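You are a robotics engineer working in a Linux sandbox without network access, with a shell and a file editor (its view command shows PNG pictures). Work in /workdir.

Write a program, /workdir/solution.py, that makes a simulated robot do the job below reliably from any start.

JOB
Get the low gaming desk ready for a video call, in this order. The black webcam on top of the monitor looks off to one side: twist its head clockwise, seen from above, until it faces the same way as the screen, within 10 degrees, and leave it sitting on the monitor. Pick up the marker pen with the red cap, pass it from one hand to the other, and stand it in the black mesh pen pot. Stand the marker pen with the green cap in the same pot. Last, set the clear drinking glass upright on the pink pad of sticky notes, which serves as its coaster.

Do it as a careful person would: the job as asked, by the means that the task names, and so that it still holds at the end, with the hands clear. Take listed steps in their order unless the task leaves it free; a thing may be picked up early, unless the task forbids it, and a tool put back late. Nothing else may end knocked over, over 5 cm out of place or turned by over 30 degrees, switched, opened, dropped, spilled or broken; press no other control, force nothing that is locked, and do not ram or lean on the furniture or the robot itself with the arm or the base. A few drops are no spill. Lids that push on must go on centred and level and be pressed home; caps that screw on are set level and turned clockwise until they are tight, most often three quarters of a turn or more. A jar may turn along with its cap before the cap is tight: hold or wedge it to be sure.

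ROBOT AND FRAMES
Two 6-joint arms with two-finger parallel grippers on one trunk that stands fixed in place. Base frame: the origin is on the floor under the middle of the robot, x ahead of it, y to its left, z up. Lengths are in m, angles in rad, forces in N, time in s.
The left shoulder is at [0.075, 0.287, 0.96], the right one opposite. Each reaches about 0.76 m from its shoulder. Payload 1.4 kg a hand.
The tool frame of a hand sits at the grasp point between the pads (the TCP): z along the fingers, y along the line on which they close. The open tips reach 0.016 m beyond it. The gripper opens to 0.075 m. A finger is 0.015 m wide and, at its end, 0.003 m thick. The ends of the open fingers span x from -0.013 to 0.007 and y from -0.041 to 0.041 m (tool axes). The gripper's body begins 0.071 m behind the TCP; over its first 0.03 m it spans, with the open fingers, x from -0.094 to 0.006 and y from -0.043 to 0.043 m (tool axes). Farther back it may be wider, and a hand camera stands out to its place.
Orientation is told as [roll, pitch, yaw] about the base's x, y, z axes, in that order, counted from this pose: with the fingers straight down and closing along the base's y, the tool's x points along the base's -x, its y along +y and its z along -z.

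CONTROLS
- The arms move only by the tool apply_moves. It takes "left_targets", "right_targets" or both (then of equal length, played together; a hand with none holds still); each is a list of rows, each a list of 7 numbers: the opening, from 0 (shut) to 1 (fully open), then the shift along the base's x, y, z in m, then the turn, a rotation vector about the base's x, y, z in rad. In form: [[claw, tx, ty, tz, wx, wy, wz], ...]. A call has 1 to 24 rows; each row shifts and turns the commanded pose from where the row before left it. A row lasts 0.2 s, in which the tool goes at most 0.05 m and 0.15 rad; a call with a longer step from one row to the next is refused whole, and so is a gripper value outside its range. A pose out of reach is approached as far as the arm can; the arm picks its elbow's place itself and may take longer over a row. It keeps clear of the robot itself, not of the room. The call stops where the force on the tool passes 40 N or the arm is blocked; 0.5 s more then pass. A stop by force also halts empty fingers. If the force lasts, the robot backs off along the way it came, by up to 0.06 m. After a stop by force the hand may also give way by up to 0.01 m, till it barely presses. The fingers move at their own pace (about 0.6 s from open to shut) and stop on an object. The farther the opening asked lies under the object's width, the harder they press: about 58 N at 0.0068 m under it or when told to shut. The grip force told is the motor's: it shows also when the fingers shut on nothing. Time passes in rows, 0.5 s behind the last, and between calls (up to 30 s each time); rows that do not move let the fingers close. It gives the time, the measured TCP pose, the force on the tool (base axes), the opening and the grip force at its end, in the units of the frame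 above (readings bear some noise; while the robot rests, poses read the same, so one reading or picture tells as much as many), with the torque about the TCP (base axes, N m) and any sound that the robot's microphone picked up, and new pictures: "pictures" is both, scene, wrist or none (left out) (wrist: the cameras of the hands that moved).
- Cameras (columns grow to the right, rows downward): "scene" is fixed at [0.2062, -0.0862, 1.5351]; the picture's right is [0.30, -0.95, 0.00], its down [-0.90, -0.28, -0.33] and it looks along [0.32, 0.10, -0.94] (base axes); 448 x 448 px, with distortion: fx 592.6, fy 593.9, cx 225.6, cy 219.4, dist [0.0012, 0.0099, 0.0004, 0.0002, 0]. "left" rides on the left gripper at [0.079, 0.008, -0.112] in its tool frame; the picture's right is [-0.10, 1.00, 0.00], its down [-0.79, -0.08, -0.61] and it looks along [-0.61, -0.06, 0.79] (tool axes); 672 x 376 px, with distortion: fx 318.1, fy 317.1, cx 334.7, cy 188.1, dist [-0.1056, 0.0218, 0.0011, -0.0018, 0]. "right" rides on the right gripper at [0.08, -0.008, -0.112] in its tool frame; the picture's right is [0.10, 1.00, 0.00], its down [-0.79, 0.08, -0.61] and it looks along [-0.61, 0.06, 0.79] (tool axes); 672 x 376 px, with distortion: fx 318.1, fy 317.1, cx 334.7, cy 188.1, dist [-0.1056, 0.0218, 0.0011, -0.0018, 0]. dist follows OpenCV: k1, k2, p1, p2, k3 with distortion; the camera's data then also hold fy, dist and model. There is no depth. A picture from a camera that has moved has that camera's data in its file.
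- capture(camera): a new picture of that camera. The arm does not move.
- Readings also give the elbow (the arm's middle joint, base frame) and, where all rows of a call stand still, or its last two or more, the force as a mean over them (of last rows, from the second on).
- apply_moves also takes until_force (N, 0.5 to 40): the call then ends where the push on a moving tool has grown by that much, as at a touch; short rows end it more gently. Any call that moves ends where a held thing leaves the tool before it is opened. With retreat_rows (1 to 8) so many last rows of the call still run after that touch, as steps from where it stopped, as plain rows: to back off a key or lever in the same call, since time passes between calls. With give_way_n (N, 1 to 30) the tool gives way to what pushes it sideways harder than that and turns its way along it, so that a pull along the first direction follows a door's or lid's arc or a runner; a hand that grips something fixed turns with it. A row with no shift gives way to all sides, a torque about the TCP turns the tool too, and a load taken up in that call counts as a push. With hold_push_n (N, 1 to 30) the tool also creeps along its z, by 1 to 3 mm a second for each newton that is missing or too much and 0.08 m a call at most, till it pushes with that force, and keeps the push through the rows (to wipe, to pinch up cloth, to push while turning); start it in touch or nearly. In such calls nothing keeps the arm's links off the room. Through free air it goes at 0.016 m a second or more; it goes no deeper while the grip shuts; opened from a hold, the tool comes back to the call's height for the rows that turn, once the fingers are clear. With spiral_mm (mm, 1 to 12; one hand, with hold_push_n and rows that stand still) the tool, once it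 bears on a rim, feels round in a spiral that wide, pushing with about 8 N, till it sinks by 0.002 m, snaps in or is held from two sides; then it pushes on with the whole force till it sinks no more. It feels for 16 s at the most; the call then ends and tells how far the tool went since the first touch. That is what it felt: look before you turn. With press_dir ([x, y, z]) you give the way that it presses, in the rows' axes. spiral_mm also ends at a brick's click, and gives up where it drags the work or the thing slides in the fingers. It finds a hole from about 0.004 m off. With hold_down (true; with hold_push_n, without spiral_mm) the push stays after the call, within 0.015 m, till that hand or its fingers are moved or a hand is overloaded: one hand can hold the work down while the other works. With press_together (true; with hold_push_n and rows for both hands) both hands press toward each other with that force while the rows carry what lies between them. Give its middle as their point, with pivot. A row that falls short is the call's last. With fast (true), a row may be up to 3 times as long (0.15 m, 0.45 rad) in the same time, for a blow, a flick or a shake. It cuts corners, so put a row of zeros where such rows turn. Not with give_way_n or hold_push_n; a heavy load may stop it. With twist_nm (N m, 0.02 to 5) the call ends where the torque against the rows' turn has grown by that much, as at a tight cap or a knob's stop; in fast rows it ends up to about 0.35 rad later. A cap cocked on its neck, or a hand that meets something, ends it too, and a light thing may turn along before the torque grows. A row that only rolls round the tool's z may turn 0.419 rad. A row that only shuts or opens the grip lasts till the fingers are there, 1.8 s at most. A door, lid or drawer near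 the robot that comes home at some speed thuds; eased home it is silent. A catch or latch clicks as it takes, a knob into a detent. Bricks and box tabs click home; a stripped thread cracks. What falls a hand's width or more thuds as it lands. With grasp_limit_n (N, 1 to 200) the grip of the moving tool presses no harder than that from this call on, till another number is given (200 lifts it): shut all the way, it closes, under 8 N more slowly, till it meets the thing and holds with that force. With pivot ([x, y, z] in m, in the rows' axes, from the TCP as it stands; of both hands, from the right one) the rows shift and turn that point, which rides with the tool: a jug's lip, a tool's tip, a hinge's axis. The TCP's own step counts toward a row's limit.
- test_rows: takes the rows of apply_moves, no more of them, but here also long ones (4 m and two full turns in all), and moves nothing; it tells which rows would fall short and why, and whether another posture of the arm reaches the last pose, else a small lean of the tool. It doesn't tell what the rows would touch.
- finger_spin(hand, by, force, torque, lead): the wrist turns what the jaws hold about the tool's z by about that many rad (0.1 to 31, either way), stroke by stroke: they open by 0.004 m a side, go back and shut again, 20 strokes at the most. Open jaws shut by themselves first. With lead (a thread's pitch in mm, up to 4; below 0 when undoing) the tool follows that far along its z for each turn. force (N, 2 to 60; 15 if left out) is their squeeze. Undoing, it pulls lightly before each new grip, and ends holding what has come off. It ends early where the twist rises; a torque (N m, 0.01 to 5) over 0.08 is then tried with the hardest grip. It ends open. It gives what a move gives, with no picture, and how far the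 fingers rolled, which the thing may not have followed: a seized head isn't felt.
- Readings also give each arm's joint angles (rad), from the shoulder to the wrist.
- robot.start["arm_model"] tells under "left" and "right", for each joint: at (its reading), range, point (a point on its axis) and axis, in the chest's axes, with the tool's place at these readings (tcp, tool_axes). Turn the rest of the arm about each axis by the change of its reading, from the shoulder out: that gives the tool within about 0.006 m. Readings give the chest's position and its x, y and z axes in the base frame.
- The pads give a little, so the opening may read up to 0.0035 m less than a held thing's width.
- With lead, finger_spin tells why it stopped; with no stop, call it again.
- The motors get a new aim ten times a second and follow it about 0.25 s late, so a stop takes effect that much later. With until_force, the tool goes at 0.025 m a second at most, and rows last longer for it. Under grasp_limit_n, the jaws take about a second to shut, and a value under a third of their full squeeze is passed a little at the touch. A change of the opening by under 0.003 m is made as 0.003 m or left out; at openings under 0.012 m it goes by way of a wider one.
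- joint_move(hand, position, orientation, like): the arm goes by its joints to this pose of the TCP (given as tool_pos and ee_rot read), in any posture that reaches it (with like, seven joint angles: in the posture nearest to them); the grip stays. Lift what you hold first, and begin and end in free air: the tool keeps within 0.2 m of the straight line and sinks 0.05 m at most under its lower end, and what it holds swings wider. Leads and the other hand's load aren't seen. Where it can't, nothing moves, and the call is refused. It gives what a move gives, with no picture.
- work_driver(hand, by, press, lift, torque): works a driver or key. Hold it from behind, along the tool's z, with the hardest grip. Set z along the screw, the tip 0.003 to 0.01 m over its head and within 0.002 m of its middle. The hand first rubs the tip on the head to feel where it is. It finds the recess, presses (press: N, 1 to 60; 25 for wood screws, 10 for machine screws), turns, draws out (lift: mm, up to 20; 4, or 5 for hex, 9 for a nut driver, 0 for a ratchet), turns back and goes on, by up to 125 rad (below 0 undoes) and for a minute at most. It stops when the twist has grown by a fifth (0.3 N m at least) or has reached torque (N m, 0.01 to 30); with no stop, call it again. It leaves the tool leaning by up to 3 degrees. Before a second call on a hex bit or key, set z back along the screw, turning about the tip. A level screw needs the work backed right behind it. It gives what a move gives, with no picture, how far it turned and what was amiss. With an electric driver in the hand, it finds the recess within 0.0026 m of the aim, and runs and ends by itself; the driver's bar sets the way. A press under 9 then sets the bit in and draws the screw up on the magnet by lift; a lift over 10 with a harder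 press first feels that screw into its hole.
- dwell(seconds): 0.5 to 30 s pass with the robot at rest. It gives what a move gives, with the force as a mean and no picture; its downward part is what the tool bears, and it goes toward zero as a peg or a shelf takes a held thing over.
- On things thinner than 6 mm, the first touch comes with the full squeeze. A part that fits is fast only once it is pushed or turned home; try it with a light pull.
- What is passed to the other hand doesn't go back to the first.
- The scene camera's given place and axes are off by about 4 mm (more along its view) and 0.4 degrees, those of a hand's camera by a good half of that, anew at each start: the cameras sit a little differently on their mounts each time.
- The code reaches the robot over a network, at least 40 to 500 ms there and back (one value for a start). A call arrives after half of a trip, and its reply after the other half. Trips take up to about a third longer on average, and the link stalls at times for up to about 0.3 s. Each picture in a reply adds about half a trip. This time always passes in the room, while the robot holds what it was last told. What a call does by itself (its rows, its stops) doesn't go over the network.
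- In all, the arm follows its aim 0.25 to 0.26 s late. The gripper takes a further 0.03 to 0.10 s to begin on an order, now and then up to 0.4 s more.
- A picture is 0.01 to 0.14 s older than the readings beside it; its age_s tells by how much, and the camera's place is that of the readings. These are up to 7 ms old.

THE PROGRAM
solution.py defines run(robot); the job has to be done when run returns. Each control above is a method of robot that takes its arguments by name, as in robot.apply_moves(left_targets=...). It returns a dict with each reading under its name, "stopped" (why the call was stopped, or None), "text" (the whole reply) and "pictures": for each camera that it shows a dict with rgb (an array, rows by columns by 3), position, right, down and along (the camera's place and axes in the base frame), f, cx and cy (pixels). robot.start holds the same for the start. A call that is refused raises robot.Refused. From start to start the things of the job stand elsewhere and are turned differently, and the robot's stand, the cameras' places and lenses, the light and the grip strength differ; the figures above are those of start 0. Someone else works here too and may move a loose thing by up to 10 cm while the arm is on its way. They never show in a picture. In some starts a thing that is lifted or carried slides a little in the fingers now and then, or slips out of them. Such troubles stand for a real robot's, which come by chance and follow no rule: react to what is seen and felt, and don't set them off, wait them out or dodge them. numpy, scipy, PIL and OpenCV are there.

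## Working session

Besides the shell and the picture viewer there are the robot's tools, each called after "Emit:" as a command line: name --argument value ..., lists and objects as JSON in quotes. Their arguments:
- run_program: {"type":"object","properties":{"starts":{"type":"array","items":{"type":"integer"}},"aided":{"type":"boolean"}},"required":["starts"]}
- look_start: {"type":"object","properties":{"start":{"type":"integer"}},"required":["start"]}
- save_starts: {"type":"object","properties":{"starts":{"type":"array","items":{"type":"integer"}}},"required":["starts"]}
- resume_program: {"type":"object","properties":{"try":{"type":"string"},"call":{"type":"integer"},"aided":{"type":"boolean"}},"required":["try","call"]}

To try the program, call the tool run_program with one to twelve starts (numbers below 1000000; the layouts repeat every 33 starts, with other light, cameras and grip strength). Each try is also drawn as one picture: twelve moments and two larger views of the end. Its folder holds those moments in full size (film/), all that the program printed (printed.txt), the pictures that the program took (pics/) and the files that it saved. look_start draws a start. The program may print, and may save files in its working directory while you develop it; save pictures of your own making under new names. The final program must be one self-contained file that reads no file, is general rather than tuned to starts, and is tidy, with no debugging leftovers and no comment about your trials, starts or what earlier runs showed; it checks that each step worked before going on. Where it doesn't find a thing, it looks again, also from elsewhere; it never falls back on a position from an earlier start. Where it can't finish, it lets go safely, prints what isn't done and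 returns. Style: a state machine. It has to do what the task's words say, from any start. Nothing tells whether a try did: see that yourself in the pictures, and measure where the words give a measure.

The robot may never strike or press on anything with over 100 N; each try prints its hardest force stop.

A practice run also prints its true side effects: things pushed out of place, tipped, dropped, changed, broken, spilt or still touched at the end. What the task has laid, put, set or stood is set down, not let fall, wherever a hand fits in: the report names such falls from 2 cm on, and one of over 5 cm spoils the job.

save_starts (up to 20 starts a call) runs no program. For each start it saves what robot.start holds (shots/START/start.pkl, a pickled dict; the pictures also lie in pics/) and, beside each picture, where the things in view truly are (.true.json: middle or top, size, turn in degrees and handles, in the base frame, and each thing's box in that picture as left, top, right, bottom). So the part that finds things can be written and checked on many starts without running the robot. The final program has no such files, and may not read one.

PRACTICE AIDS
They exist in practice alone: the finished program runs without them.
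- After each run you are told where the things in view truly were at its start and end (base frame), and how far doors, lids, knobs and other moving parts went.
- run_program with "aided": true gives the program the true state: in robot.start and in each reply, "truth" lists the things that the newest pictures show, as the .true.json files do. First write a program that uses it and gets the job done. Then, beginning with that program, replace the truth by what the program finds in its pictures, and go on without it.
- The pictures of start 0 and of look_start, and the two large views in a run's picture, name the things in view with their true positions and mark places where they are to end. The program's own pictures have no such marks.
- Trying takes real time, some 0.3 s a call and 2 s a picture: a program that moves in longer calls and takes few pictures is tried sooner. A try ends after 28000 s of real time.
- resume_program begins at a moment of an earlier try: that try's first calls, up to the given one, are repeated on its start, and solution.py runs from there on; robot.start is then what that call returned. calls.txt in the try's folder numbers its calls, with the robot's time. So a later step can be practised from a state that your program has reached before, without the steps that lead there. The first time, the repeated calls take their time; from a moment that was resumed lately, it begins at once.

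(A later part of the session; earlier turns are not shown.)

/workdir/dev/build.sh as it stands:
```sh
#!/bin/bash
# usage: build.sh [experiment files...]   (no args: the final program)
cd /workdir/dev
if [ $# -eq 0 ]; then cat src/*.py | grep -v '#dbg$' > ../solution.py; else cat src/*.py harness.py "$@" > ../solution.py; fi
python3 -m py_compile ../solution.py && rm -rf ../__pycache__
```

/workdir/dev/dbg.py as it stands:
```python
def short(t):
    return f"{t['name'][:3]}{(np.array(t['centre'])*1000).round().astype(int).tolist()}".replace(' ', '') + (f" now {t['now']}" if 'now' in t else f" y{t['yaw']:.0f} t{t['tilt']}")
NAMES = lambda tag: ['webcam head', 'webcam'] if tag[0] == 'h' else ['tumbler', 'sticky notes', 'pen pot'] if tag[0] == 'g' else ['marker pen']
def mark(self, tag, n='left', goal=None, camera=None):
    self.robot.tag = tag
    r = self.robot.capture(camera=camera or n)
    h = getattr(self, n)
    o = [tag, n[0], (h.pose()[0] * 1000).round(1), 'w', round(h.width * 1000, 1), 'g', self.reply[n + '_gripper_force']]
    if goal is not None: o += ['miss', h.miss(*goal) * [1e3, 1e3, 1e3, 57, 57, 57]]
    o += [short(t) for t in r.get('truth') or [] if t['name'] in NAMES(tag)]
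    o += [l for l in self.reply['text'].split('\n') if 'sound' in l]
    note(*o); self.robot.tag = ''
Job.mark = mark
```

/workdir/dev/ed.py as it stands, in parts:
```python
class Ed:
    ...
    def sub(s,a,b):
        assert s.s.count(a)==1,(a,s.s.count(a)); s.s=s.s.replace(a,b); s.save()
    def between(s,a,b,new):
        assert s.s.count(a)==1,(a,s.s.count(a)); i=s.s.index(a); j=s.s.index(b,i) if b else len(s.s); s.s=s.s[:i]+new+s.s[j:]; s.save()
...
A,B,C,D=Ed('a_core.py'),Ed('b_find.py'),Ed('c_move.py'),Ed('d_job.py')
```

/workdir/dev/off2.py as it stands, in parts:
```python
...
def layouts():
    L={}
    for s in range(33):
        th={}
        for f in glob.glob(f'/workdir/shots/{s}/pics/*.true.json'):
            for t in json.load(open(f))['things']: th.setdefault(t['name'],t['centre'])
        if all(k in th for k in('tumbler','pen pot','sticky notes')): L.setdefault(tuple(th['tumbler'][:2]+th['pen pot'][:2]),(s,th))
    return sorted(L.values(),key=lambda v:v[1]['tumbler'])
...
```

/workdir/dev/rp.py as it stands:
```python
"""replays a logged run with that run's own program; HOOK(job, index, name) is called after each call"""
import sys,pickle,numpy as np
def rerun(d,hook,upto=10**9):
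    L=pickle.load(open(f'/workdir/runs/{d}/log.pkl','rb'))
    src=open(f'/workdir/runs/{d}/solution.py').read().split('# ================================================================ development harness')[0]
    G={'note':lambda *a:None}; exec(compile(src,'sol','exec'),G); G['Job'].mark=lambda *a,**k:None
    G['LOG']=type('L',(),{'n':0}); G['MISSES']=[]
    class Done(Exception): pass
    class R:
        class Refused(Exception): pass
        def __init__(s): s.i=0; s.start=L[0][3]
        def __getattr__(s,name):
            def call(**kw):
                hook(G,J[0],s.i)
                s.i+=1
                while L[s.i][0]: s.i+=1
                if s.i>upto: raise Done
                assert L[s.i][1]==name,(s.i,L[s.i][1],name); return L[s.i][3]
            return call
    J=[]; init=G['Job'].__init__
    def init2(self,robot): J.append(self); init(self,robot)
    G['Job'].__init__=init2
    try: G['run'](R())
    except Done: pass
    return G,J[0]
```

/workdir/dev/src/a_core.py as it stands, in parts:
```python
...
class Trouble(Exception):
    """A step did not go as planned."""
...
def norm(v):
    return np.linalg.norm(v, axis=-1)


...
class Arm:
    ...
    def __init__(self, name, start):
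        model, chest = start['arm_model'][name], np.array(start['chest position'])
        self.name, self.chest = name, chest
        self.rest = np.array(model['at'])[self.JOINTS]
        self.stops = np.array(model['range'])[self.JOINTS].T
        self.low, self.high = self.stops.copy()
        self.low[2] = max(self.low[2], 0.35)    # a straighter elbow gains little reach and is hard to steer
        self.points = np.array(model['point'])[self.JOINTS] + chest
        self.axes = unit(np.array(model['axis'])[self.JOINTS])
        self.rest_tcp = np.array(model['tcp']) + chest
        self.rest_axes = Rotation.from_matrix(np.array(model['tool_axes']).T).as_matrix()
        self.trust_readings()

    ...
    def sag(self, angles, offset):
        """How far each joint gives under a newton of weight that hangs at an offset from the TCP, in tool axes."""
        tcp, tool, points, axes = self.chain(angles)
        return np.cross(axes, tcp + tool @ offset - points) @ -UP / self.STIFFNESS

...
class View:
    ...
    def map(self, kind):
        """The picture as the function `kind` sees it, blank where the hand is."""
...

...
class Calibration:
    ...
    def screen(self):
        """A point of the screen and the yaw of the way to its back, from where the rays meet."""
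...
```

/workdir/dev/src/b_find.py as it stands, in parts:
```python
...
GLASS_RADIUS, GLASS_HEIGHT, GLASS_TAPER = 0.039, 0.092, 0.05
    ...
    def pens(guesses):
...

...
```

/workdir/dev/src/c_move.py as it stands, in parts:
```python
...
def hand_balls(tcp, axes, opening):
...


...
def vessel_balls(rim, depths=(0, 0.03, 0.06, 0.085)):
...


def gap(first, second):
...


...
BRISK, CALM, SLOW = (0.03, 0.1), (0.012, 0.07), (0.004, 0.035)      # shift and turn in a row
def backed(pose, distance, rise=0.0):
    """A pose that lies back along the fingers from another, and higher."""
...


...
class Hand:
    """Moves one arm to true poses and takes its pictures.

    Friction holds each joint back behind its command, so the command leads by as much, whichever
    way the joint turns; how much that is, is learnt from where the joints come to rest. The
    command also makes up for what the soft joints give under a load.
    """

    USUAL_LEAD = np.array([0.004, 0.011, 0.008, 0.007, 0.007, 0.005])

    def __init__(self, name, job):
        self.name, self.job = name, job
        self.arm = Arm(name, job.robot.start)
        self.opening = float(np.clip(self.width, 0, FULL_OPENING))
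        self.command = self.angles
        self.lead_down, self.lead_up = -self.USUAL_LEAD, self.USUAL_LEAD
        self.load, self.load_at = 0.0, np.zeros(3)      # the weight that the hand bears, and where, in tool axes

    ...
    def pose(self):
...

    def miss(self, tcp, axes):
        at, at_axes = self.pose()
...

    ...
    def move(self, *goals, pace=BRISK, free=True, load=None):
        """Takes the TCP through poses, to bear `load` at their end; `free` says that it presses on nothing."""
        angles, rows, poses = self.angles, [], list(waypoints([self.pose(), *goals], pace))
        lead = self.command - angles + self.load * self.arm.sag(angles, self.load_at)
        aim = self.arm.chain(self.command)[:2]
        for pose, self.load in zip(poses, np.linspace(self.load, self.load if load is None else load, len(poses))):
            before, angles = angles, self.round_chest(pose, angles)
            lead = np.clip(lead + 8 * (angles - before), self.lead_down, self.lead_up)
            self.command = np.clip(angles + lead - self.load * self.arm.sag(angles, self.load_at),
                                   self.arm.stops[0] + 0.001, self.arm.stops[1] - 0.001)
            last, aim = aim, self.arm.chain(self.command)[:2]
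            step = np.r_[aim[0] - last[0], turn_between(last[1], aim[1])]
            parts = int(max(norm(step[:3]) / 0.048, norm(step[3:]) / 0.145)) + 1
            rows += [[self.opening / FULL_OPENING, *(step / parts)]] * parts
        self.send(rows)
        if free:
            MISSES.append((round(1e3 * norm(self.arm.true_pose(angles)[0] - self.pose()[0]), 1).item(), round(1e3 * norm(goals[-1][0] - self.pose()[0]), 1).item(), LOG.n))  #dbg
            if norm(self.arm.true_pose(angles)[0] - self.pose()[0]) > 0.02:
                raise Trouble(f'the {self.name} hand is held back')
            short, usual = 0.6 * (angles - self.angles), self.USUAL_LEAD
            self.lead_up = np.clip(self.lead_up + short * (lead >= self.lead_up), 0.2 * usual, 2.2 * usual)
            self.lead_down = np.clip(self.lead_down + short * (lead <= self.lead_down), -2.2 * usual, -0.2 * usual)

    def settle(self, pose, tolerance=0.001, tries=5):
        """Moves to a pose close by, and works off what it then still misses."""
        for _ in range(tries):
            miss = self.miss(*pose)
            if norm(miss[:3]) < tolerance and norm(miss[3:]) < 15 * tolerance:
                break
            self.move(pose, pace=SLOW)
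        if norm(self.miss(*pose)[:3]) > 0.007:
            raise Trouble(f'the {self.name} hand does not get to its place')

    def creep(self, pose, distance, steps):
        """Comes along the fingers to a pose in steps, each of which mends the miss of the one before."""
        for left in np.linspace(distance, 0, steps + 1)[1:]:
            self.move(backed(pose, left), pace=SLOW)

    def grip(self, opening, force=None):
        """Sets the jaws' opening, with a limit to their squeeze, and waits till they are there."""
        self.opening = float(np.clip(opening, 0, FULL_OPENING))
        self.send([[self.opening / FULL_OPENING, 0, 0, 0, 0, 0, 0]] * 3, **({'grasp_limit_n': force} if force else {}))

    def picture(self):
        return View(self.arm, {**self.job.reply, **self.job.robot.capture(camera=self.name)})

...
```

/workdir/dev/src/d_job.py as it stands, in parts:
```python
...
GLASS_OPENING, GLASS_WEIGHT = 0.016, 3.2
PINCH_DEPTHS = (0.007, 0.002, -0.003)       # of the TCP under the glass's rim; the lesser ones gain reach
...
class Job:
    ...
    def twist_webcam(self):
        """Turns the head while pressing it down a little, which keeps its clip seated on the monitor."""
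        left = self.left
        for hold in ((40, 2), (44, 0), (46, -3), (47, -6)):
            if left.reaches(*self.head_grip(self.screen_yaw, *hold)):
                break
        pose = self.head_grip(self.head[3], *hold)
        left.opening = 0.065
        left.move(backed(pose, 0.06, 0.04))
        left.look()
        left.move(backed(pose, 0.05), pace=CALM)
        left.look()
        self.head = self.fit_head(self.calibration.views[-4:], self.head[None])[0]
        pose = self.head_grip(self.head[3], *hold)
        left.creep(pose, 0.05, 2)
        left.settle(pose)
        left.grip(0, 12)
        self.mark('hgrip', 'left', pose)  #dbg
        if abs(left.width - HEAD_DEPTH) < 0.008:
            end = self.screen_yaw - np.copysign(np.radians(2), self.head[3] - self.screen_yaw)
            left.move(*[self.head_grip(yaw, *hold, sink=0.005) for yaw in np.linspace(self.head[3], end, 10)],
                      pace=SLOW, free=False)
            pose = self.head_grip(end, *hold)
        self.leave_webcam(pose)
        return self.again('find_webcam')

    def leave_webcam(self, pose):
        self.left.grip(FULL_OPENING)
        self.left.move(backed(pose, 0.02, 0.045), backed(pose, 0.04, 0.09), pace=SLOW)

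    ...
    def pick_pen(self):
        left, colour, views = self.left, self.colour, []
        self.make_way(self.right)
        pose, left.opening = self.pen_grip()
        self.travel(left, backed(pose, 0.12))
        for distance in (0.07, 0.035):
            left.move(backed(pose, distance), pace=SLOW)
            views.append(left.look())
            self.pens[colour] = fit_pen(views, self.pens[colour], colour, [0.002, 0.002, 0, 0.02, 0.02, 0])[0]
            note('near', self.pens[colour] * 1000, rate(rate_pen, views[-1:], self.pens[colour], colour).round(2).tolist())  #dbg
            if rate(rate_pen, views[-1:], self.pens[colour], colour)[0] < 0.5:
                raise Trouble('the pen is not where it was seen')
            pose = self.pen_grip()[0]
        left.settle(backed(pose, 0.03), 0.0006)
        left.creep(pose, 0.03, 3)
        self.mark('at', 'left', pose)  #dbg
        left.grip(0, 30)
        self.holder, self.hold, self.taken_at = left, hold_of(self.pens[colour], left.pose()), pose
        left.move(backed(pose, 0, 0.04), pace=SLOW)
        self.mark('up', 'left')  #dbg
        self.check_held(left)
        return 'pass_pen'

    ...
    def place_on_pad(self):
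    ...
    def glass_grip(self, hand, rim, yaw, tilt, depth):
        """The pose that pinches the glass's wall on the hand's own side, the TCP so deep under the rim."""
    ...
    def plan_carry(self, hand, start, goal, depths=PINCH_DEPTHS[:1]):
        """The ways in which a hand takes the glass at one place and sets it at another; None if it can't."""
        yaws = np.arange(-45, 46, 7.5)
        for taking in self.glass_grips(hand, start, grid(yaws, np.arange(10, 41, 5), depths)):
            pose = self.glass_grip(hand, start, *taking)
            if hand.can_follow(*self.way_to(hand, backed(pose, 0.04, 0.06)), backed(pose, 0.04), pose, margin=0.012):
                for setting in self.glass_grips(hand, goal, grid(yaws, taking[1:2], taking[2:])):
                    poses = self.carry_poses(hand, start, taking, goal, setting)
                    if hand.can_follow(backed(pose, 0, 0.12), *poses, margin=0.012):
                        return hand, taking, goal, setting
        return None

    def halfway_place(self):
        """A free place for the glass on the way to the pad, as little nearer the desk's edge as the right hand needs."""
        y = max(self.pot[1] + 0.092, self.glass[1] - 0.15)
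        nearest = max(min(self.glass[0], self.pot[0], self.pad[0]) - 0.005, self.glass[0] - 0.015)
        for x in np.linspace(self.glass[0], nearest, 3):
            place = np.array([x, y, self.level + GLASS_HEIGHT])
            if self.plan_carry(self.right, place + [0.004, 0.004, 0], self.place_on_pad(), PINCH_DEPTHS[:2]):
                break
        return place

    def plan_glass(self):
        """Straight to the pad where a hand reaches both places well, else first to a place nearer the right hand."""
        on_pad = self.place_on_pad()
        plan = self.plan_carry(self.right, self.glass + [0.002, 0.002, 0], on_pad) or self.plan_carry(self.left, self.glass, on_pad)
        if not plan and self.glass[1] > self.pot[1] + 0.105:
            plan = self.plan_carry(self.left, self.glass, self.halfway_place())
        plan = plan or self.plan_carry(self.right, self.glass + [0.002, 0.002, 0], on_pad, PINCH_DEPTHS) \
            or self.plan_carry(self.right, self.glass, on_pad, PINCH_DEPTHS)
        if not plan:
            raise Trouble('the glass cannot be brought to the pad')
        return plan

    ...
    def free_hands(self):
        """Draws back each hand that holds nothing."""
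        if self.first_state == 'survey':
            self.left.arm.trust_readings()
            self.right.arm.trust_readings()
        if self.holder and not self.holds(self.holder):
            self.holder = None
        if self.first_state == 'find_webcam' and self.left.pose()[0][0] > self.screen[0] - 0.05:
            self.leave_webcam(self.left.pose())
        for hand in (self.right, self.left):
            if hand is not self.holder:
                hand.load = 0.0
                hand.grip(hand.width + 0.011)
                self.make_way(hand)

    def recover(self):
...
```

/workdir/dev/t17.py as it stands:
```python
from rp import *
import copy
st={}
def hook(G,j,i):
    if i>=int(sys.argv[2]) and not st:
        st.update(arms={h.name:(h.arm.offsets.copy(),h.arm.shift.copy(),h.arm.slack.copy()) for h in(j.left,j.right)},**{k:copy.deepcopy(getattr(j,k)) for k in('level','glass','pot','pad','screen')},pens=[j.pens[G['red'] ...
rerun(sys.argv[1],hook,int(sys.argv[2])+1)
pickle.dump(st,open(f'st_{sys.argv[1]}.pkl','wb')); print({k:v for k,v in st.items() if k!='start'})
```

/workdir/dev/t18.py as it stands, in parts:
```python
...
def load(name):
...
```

View /workdir/dev/a.png

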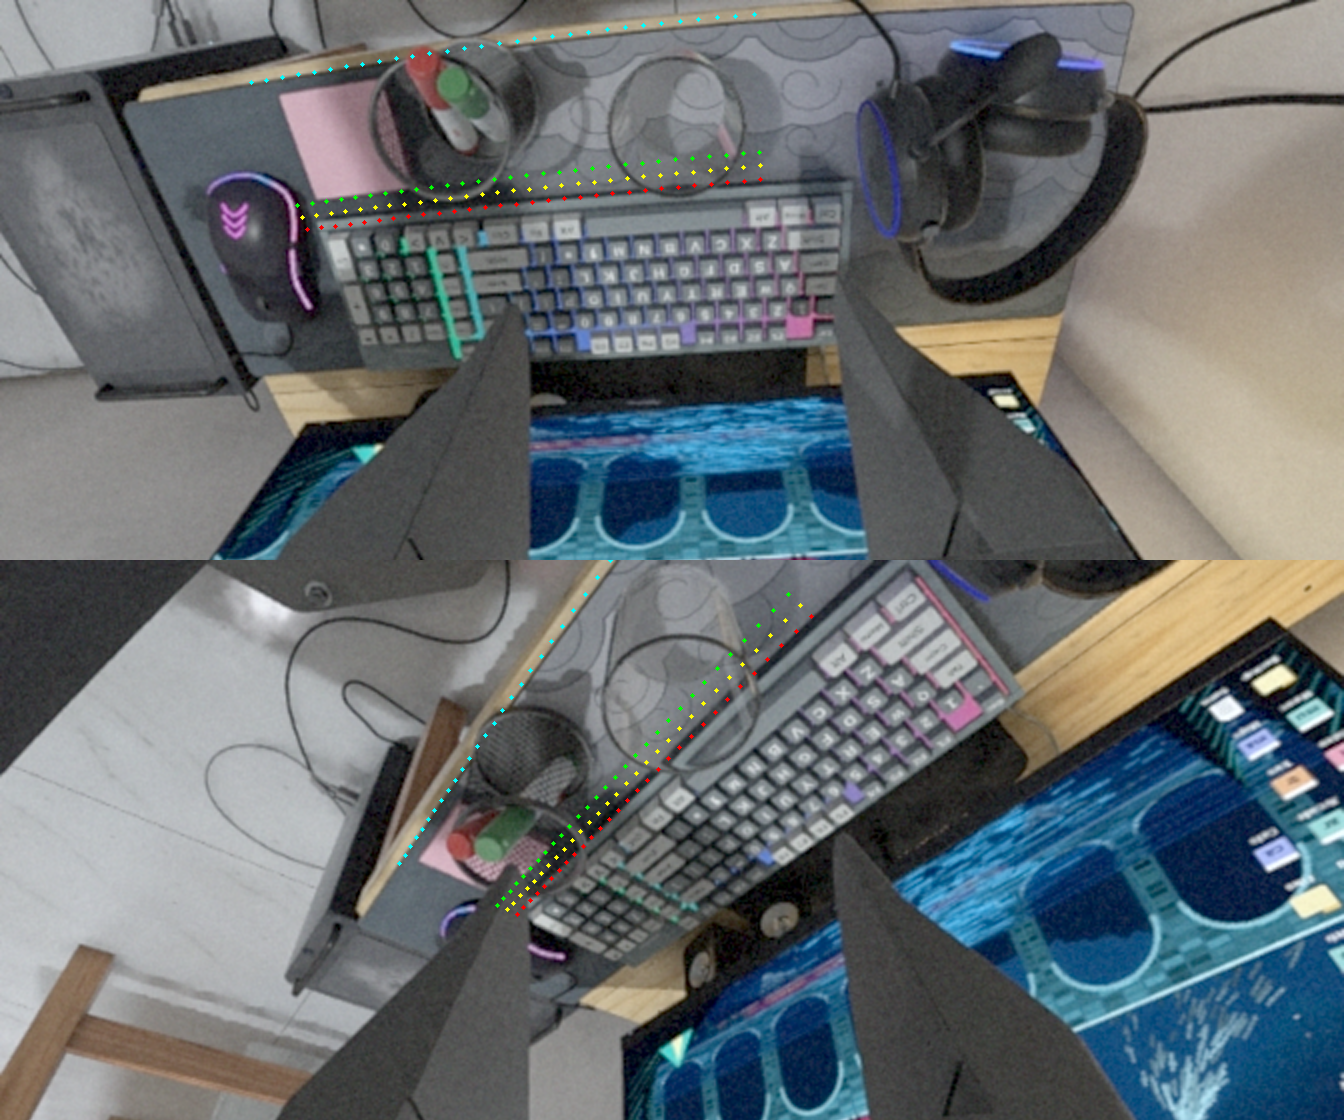

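```bash
cd /workdir/dev; cp -r src src_022; cat ed.py; python3 - <<'E'
exec(open('ed.py').read())
A.sub("self.low[2] = max(self.low[2], 0.35)    # a straighter elbow gains little reach and is hard to steer",
      "self.low[2] = max(self.low[2], 0.5)     # a straighter elbow gains little reach and may snap through")
C.sub('''    Friction holds each joint back behind its command, so the command leads by as much, whichever
    way the joint turns; how much that is, is learnt from where the joints come to rest. The
    command also makes up for what the soft joints give under a load.
    """

    USUAL_LEAD = np.array([0.004, 0.011, 0.008, 0.007, 0.007, 0.005])
''','''    Friction holds each joint back behind its command, so the command leads by as much, whichever
    way the joint turns. It also makes up for what the soft joints give under a load, and for
    a remaining bias, which is learnt from where the joints come to rest.
    """

    FRICTION = np.array([0.0025, 0.013, 0.0025, 0.004, 0.005, 0.0035])
''')
C.sub("        self.lead_down, self.lead_up = -self.USUAL_LEAD, self.USUAL_LEAD\n","        self.lead, self.bias = np.zeros(6), np.zeros(6)\n")
C.sub("                self.command = self.angles\n                if not","                self.command, self.lead = self.angles, np.zeros(6)\n                if not")
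C.sub("        lead = self.command - angles + self.load * self.arm.sag(angles, self.load_at)\n","")
C.sub('''            lead = np.clip(lead + 8 * (angles - before), self.lead_down, self.lead_up)
            self.command = np.clip(angles + lead - self.load''','''            self.lead = np.clip(self.lead + 8 * (angles - before), -self.FRICTION, self.FRICTION)
            self.command = np.clip(angles + self.lead + self.bias - self.load''')
C.between("            short, usual = 0.6","    def settle","            self.bias = np.clip(self.bias + 0.6 * (angles - self.angles), -0.04, 0.04)\n\n")
C.between("    def creep","    def grip",'''    def creep(self, pose, distance, steps):
        """Comes along the fingers to a pose in steps, and takes one back where it strays or is held up."""
        step = 1
        for _ in range(steps + 6):
            goal = backed(pose, distance * (1 - step / steps))
            self.move(goal, pace=SLOW)
            step = step + 1 if norm(self.miss(*goal)[:3]) < 0.004 else max(step - 1, 0)
            if step > steps:
                return
        raise Trouble(f'something is in the way of the {self.name} hand')

''')
D.sub("((40, 2), (44, 0), (46, -3), (47, -6))","((40, 2), (44, 0), (46, -3), (46, -4.5), (47, -6))")
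D.sub('''        self.left.move(backed(pose, 0.02, 0.045), backed(pose, 0.04, 0.09), pace=SLOW)''',
'''        self.left.move(*[backed((pose[0] - [nearer, 0, 0], pose[1]), back, rise)
                         for nearer, back, rise in ((0.012, 0.02, 0.045), (0.06, 0.04, 0.09))], pace=SLOW)''')
D.sub("        left.settle(backed(pose, 0.03), 0.0006)\n        left.creep(pose, 0.03, 3)\n","        left.settle(backed(pose, 0.028), tries=3)\n        left.creep(pose, 0.028, 5)\n")
D.sub("yaws = np.arange(-45, 46, 7.5)","yaws = np.arange(-45, 61, 7.5)")
D.between("    def halfway_place","    def plan_glass",'''    def halfway_place(self):
        """A free place for the glass beside the pot, as little out of line with the pad as the right hand needs."""
        y = max(self.pot[1] + 0.092, self.glass[1] - 0.15)
        places = [np.array([self.pad[0] + shift, y, self.level + GLASS_HEIGHT]) for shift in (0, -0.008, 0.008, -0.015, 0.015)]
        for depths in (PINCH_DEPTHS[:1], PINCH_DEPTHS[1:2], PINCH_DEPTHS[2:]):
            for place in places:
                if all(self.plan_carry(self.right, place + [off, 0.003, 0], self.place_on_pad(), depths) for off in (-0.003, 0.003)):
                    return place
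        return places[0]

''')
D.sub('''                hand.load = 0.0
                hand.grip(hand.width + 0.011)
''','''                hand.load = 0.0
                if hand.opening == 0:
                    hand.grip(hand.width + 0.011)
''')
E
grep -n "creep\|settle" src/d_job.py; for r in 022_start39:201 022_start24:201 022_start68:201 022_start38:201 020_start26:190 020_start17:190 020_start25:195 020_start31:190 019_start14:195; do grep -m1 "== pick_glass" ../runs/${r%:*}/notes.txt; done
```

```text
class Ed:
    def __init__(s,f): s.f='/workdir/dev/src/'+f; s.s=open(s.f).read()
    def sub(s,a,b):
        assert s.s.count(a)==1,(a,s.s.count(a)); s.s=s.s.replace(a,b); s.save()
    def between(s,a,b,new):
        assert s.s.count(a)==1,(a,s.s.count(a)); i=s.s.index(a); j=s.s.index(b,i) if b else len(s.s); s.s=s.s[:i]+new+s.s[j:]; s.save()
    def save(s): open(s.f,'w').write(s.s)
A,B,C,D=Ed('a_core.py'),Ed('b_find.py'),Ed('c_move.py'),Ed('d_job.py')
223:        left.creep(pose, 0.05, 2)
224:        left.settle(pose)
279:        left.settle(backed(pose, 0.028), tries=3)
280:        left.creep(pose, 0.028, 5)
325:        right.creep(pose, 0.05, 2)
326:        right.settle(pose, 0.0015, 2)
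393:        right.settle(poses[1], 0.0015)
500:        hand.creep(pose, 0.04, 3)
501:        hand.settle(pose, 0.0015, 2)
521:        hand.settle(backed(pose, 0, 0.012), 0.0015)
== pick_glass call 202
== pick_glass call 197
== pick_glass call 199
== pick_glass call 199
== pick_glass call 195
== pick_glass call 199
== pick_glass call 205
== pick_glass call 193
== pick_glass call 191
```

```bash
cd /workdir/dev; (for r in 022_start39:202 022_start24:197 022_start68:199 022_start38:199; do python3 t17.py ${r%:*} ${r#*:} >/dev/null 2>&1; done) & (for r in 020_start26:195 020_start17:199 020_start25:205 020_start31:193 019_start14:191; do python3 t17.py ${r%:*} ${r#*:} >/dev/null 2>&1; done); wait; ls st_*
cat > t21.py <<'E'
exec(open('t18.py').read().split("if __name__=='__main__':\n  N=[]; j=load")[0])
LL=dict(layouts()); names=[f[3:-4] for f in sorted(glob.glob('st_*.pkl'))]
rng=np.random.default_rng(0)
def truth(n):
    s=int(n.split('start')[1])%33
    for f in glob.glob(f'/workdir/shots/{s}/pics/*.true.json'):
        for t in json.load(open(f))['things']:
            if t['name']=='tumbler': return np.array(t['centre'])
for s in map(int,sys.argv[1:]):
  th=LL[s]
  for n in names:
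    N=[]; j=load(n); off=np.r_[(j.glass-truth(n))[:2],0]; old=j.pot.copy()
    j.glass=np.r_[th['tumbler'][:2],j.glass[2]]+off; j.pot=np.r_[th['pen pot'][:2],j.pot[2]]+off; j.pad[:2]=th['sticky notes'][:2]+off[:2]; j.screen[0]=j.glass[0]+0.193
    for p in j.pens.values(): p[:3]+=j.pot-old
    o=[s,n]; t=time.time(); row=j.pad[0]
    try:
        for _ in range(3):
            h,a,g,b=j.plan_glass(); things=np.vstack([vessel_balls(j.pot), *map(pen_balls, j.pens.values())])
            o+=[h.name[0],a*[1,1,1e3],round(1e3*gap(hand_balls(*j.glass_grip(h,j.glass,*a),GLASS_OPENING),things)),(g-j.glass)[:2]*1000]
            if norm(g[:2]-j.pad[:2])<0.01: break
            j.glass=g+np.r_[rng.standard_normal(2)*0.002,0]
    except Trouble as e: o+=['FAIL']
    print(*o,round(time.time()-t),flush=True)
E
export OMP_NUM_THREADS=1 OPENBLAS_NUM_THREADS=1; (timeout 400 python3 t21.py 7 9 5 > o1.txt 2>&1 &  timeout 400 python3 t21.py 6 2 1 > o2.txt 2>&1; wait); cat o1.txt o2.txt
```

```text
st_020_start17.pkl
st_020_start25.pkl
st_020_start26.pkl
st_020_start31.pkl
st_022_start24.pkl
st_022_start38.pkl
st_022_start39.pkl
st_022_start40.pkl
st_022_start68.pkl
Still running in the background as job /tmp/bash_jobs.1000/843da88c5532 (pid 15200).
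```

```bash
cd /workdir/dev; cat o1.txt o2.txt
```

```text
7 020_start17 l [-7.5 30.   7. ] 89 [  8. -41.] r [52.5 30.   7. ] 21 [  -8.3 -193.7] 11
7 020_start25 l [ 0. 25.  7.] 97 [  0. -41.] r [60. 30.  7.] 23 [  -1.3 -194.2] 9
7 020_start26 l [ 0. 30.  7.] 94 [  0. -41.] r [52.5 30.   7. ] 16 [   1.1 -194.7] 10
7 020_start31 l [ 0. 30.  7.] 95 [  0. -41.] r [37.5 20.   7. ] 15 [  -2.6 -195.9] 10
7 022_start24 l [ 0. 30.  7.] 96 [  8. -41.] r [52.5 30.   7. ] 24 [  -6.6 -191.5] 11
7 022_start38 l [-7.5 30.   7. ] 88 [  0. -41.] r [45. 30.  7.] 13 [   1.2 -194.1] 9
7 022_start39 l [ 0. 30.  7.] 96 [  8. -41.] r [60. 25.  7.] 7 [  -3.3 -193.6] 10
7 022_start40 l [-7.5 30.   7. ] 92 [ 15. -41.] r [52.5 30.   7. ] 24 [ -12.5 -192.5] 11
7 022_start68 l [ 0. 30.  7.] 96 [  0. -41.] r [60. 20.  7.] 18 [   1.1 -193.4] 10
9 020_start17 l [-7.5 30.   7. ] 95 [  0. -48.] r [60. 30.  7.] 14 [  -0.8 -189.1] 10
9 020_start25 l [ 0. 25.  7.] 104 [  0. -48.] r [60. 30.  7.] 17 [   0.3 -189.7] 8
9 020_start26 l [ 0. 30.  7.] 99 [  0. -48.] r [52.5 30.   7. ] 13 [   1.3 -187.7] 10
9 020_start31 l [ 0. 30.  7.] 101 [  0. -48.] r [52.5 30.   7. ] 14 [  -1.8 -187.2] 9
9 022_start24 l [ 0. 30.  7.] 104 [  0. -48.] r [60. 30.  7.] 18 [   1.5 -185.2] 10
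9 022_start38 l [-7.5 30.   7. ] 95 [  0. -48.] r [60. 30.  7.] 14 [   0.9 -187.4] 9
9 022_start39 l [ 0. 30.  7.] 104 [  8. -48.] r [45. 15.  7.] 17 [  -6.  -186.6] 9
9 022_start40 l [-7.5 30.   7. ] 98 [  8. -48.] r [52.5 30.   7. ] 18 [  -7.7 -188.1] 10
9 022_start68 l [ 0. 30.  7.] 104 [  0. -48.] r [45. 15.  7.] 15 [  -0.4 -187.7] 9
5 020_start17 l [ 0. 30.  7.] 78 [  0. -33.] r [52.5 30.   7. ] 14 [   1.3 -201.7] 17
5 020_start25 l [ 0. 30.  7.] 89 [  0. -33.] r [60. 30.  7.] 21 [  -1.6 -205. ] 15
5 020_start26 l [ 0. 30.  7.] 86 [  0. -33.] r [60. 30.  7.] 21 [   2.5 -205. ] 15
5 020_start31 l [ 0. 30.  7.] 87 [  0. -33.] r [52.5 35.   7. ] 14 [  -2.7 -203.6] 14
5 022_start24 l [ 0. 30.  7.] 89 [  0. -33.] r [45. 30.  7.] 13 [  -0.5 -201.4] 14
5 022_start38 l [ 0. 30.  7.] 78 [  0. -33.] r [45. 30.  7.] 17 [  -2.9 -205.9] 13
5 022_start39 l [ 0. 30.  7.] 89 [  0. -33.] r [30. 20.  7.] 9 [  -3.6 -204.6] 14
5 022_start40 l [ 0. 30.  7.] 81 [  0. -33.] r [52.5 30.   7. ] 19 [  -0.7 -199.6] 15
5 022_start68 l [ 0. 30.  7.] 89 [  0. -33.] r [30. 25.  7.] 5 [   0.  -203.3] 14
6 020_start17 l [ 0. 30.  7.] 76 [  0. -31.] r [30. 35.  7.] 2 [  -0.3 -203.7] 19
6 020_start25 l [ 0. 30.  7.] 87 [-15. -31.] r [37.5 35.   7. ] 1 [  13.7 -204.2] 21
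6 020_start26 l [ 0. 30.  7.] 85 [-15. -31.] r [52.5 35.   2. ] 13 [  16.1 -204.7] 40
6 020_start31 l [ 0. 30.  7.] 86 [-15. -31.] r [30. 35.  2.] 2 [  12.4 -205.9] 43
6 022_start24 l [ 0. 30.  7.] 87 [  0. -31.] r [37.5 35.   7. ] 4 [   1.4 -201.5] 24
6 022_start38 l [ 0. 30.  7.] 76 [-15. -31.] r [37.5 35.   2. ] 3 [  16.2 -204.1] 41
6 022_start39 l [ 0. 30.  7.] 87 [  0. -31.] r [37.5 35.   7. ] 4 [   4.7 -203.6] 22
6 022_start40 l [ 0. 30.  7.] 80 [  0. -31.] r [45. 35.  7.] 10 [   2.5 -202.5] 19
6 022_start68 l [ 0. 30.  7.] 87 [-15. -31.] r [37.5 35.   2. ] 3 [  16.1 -203.4] 38
2 020_start17 l [ 0. 30.  7.] 80 [  0. -35.] r [37.5 30.   2. ] 10 [  -0.8 -202.1] 36
2 020_start25 l [ 0. 30.  7.] 91 [ -8. -35.] r [37.5 35.   7. ] 2 [   8.3 -202.7] 20
2 020_start26 l [ 0. 30.  7.] 87 [ -8. -35.] r [52.5 40.   2. ] 10 [   9.3 -200.7] 37
2 020_start31 l [ 0. 30.  7.] 88 [ -8. -35.] r [45. 35. -3.] 12 [   6.2 -200.2] 34
```

```bash
cd /workdir/dev; ./build.sh dbg.py
```

```text
(no output)
```

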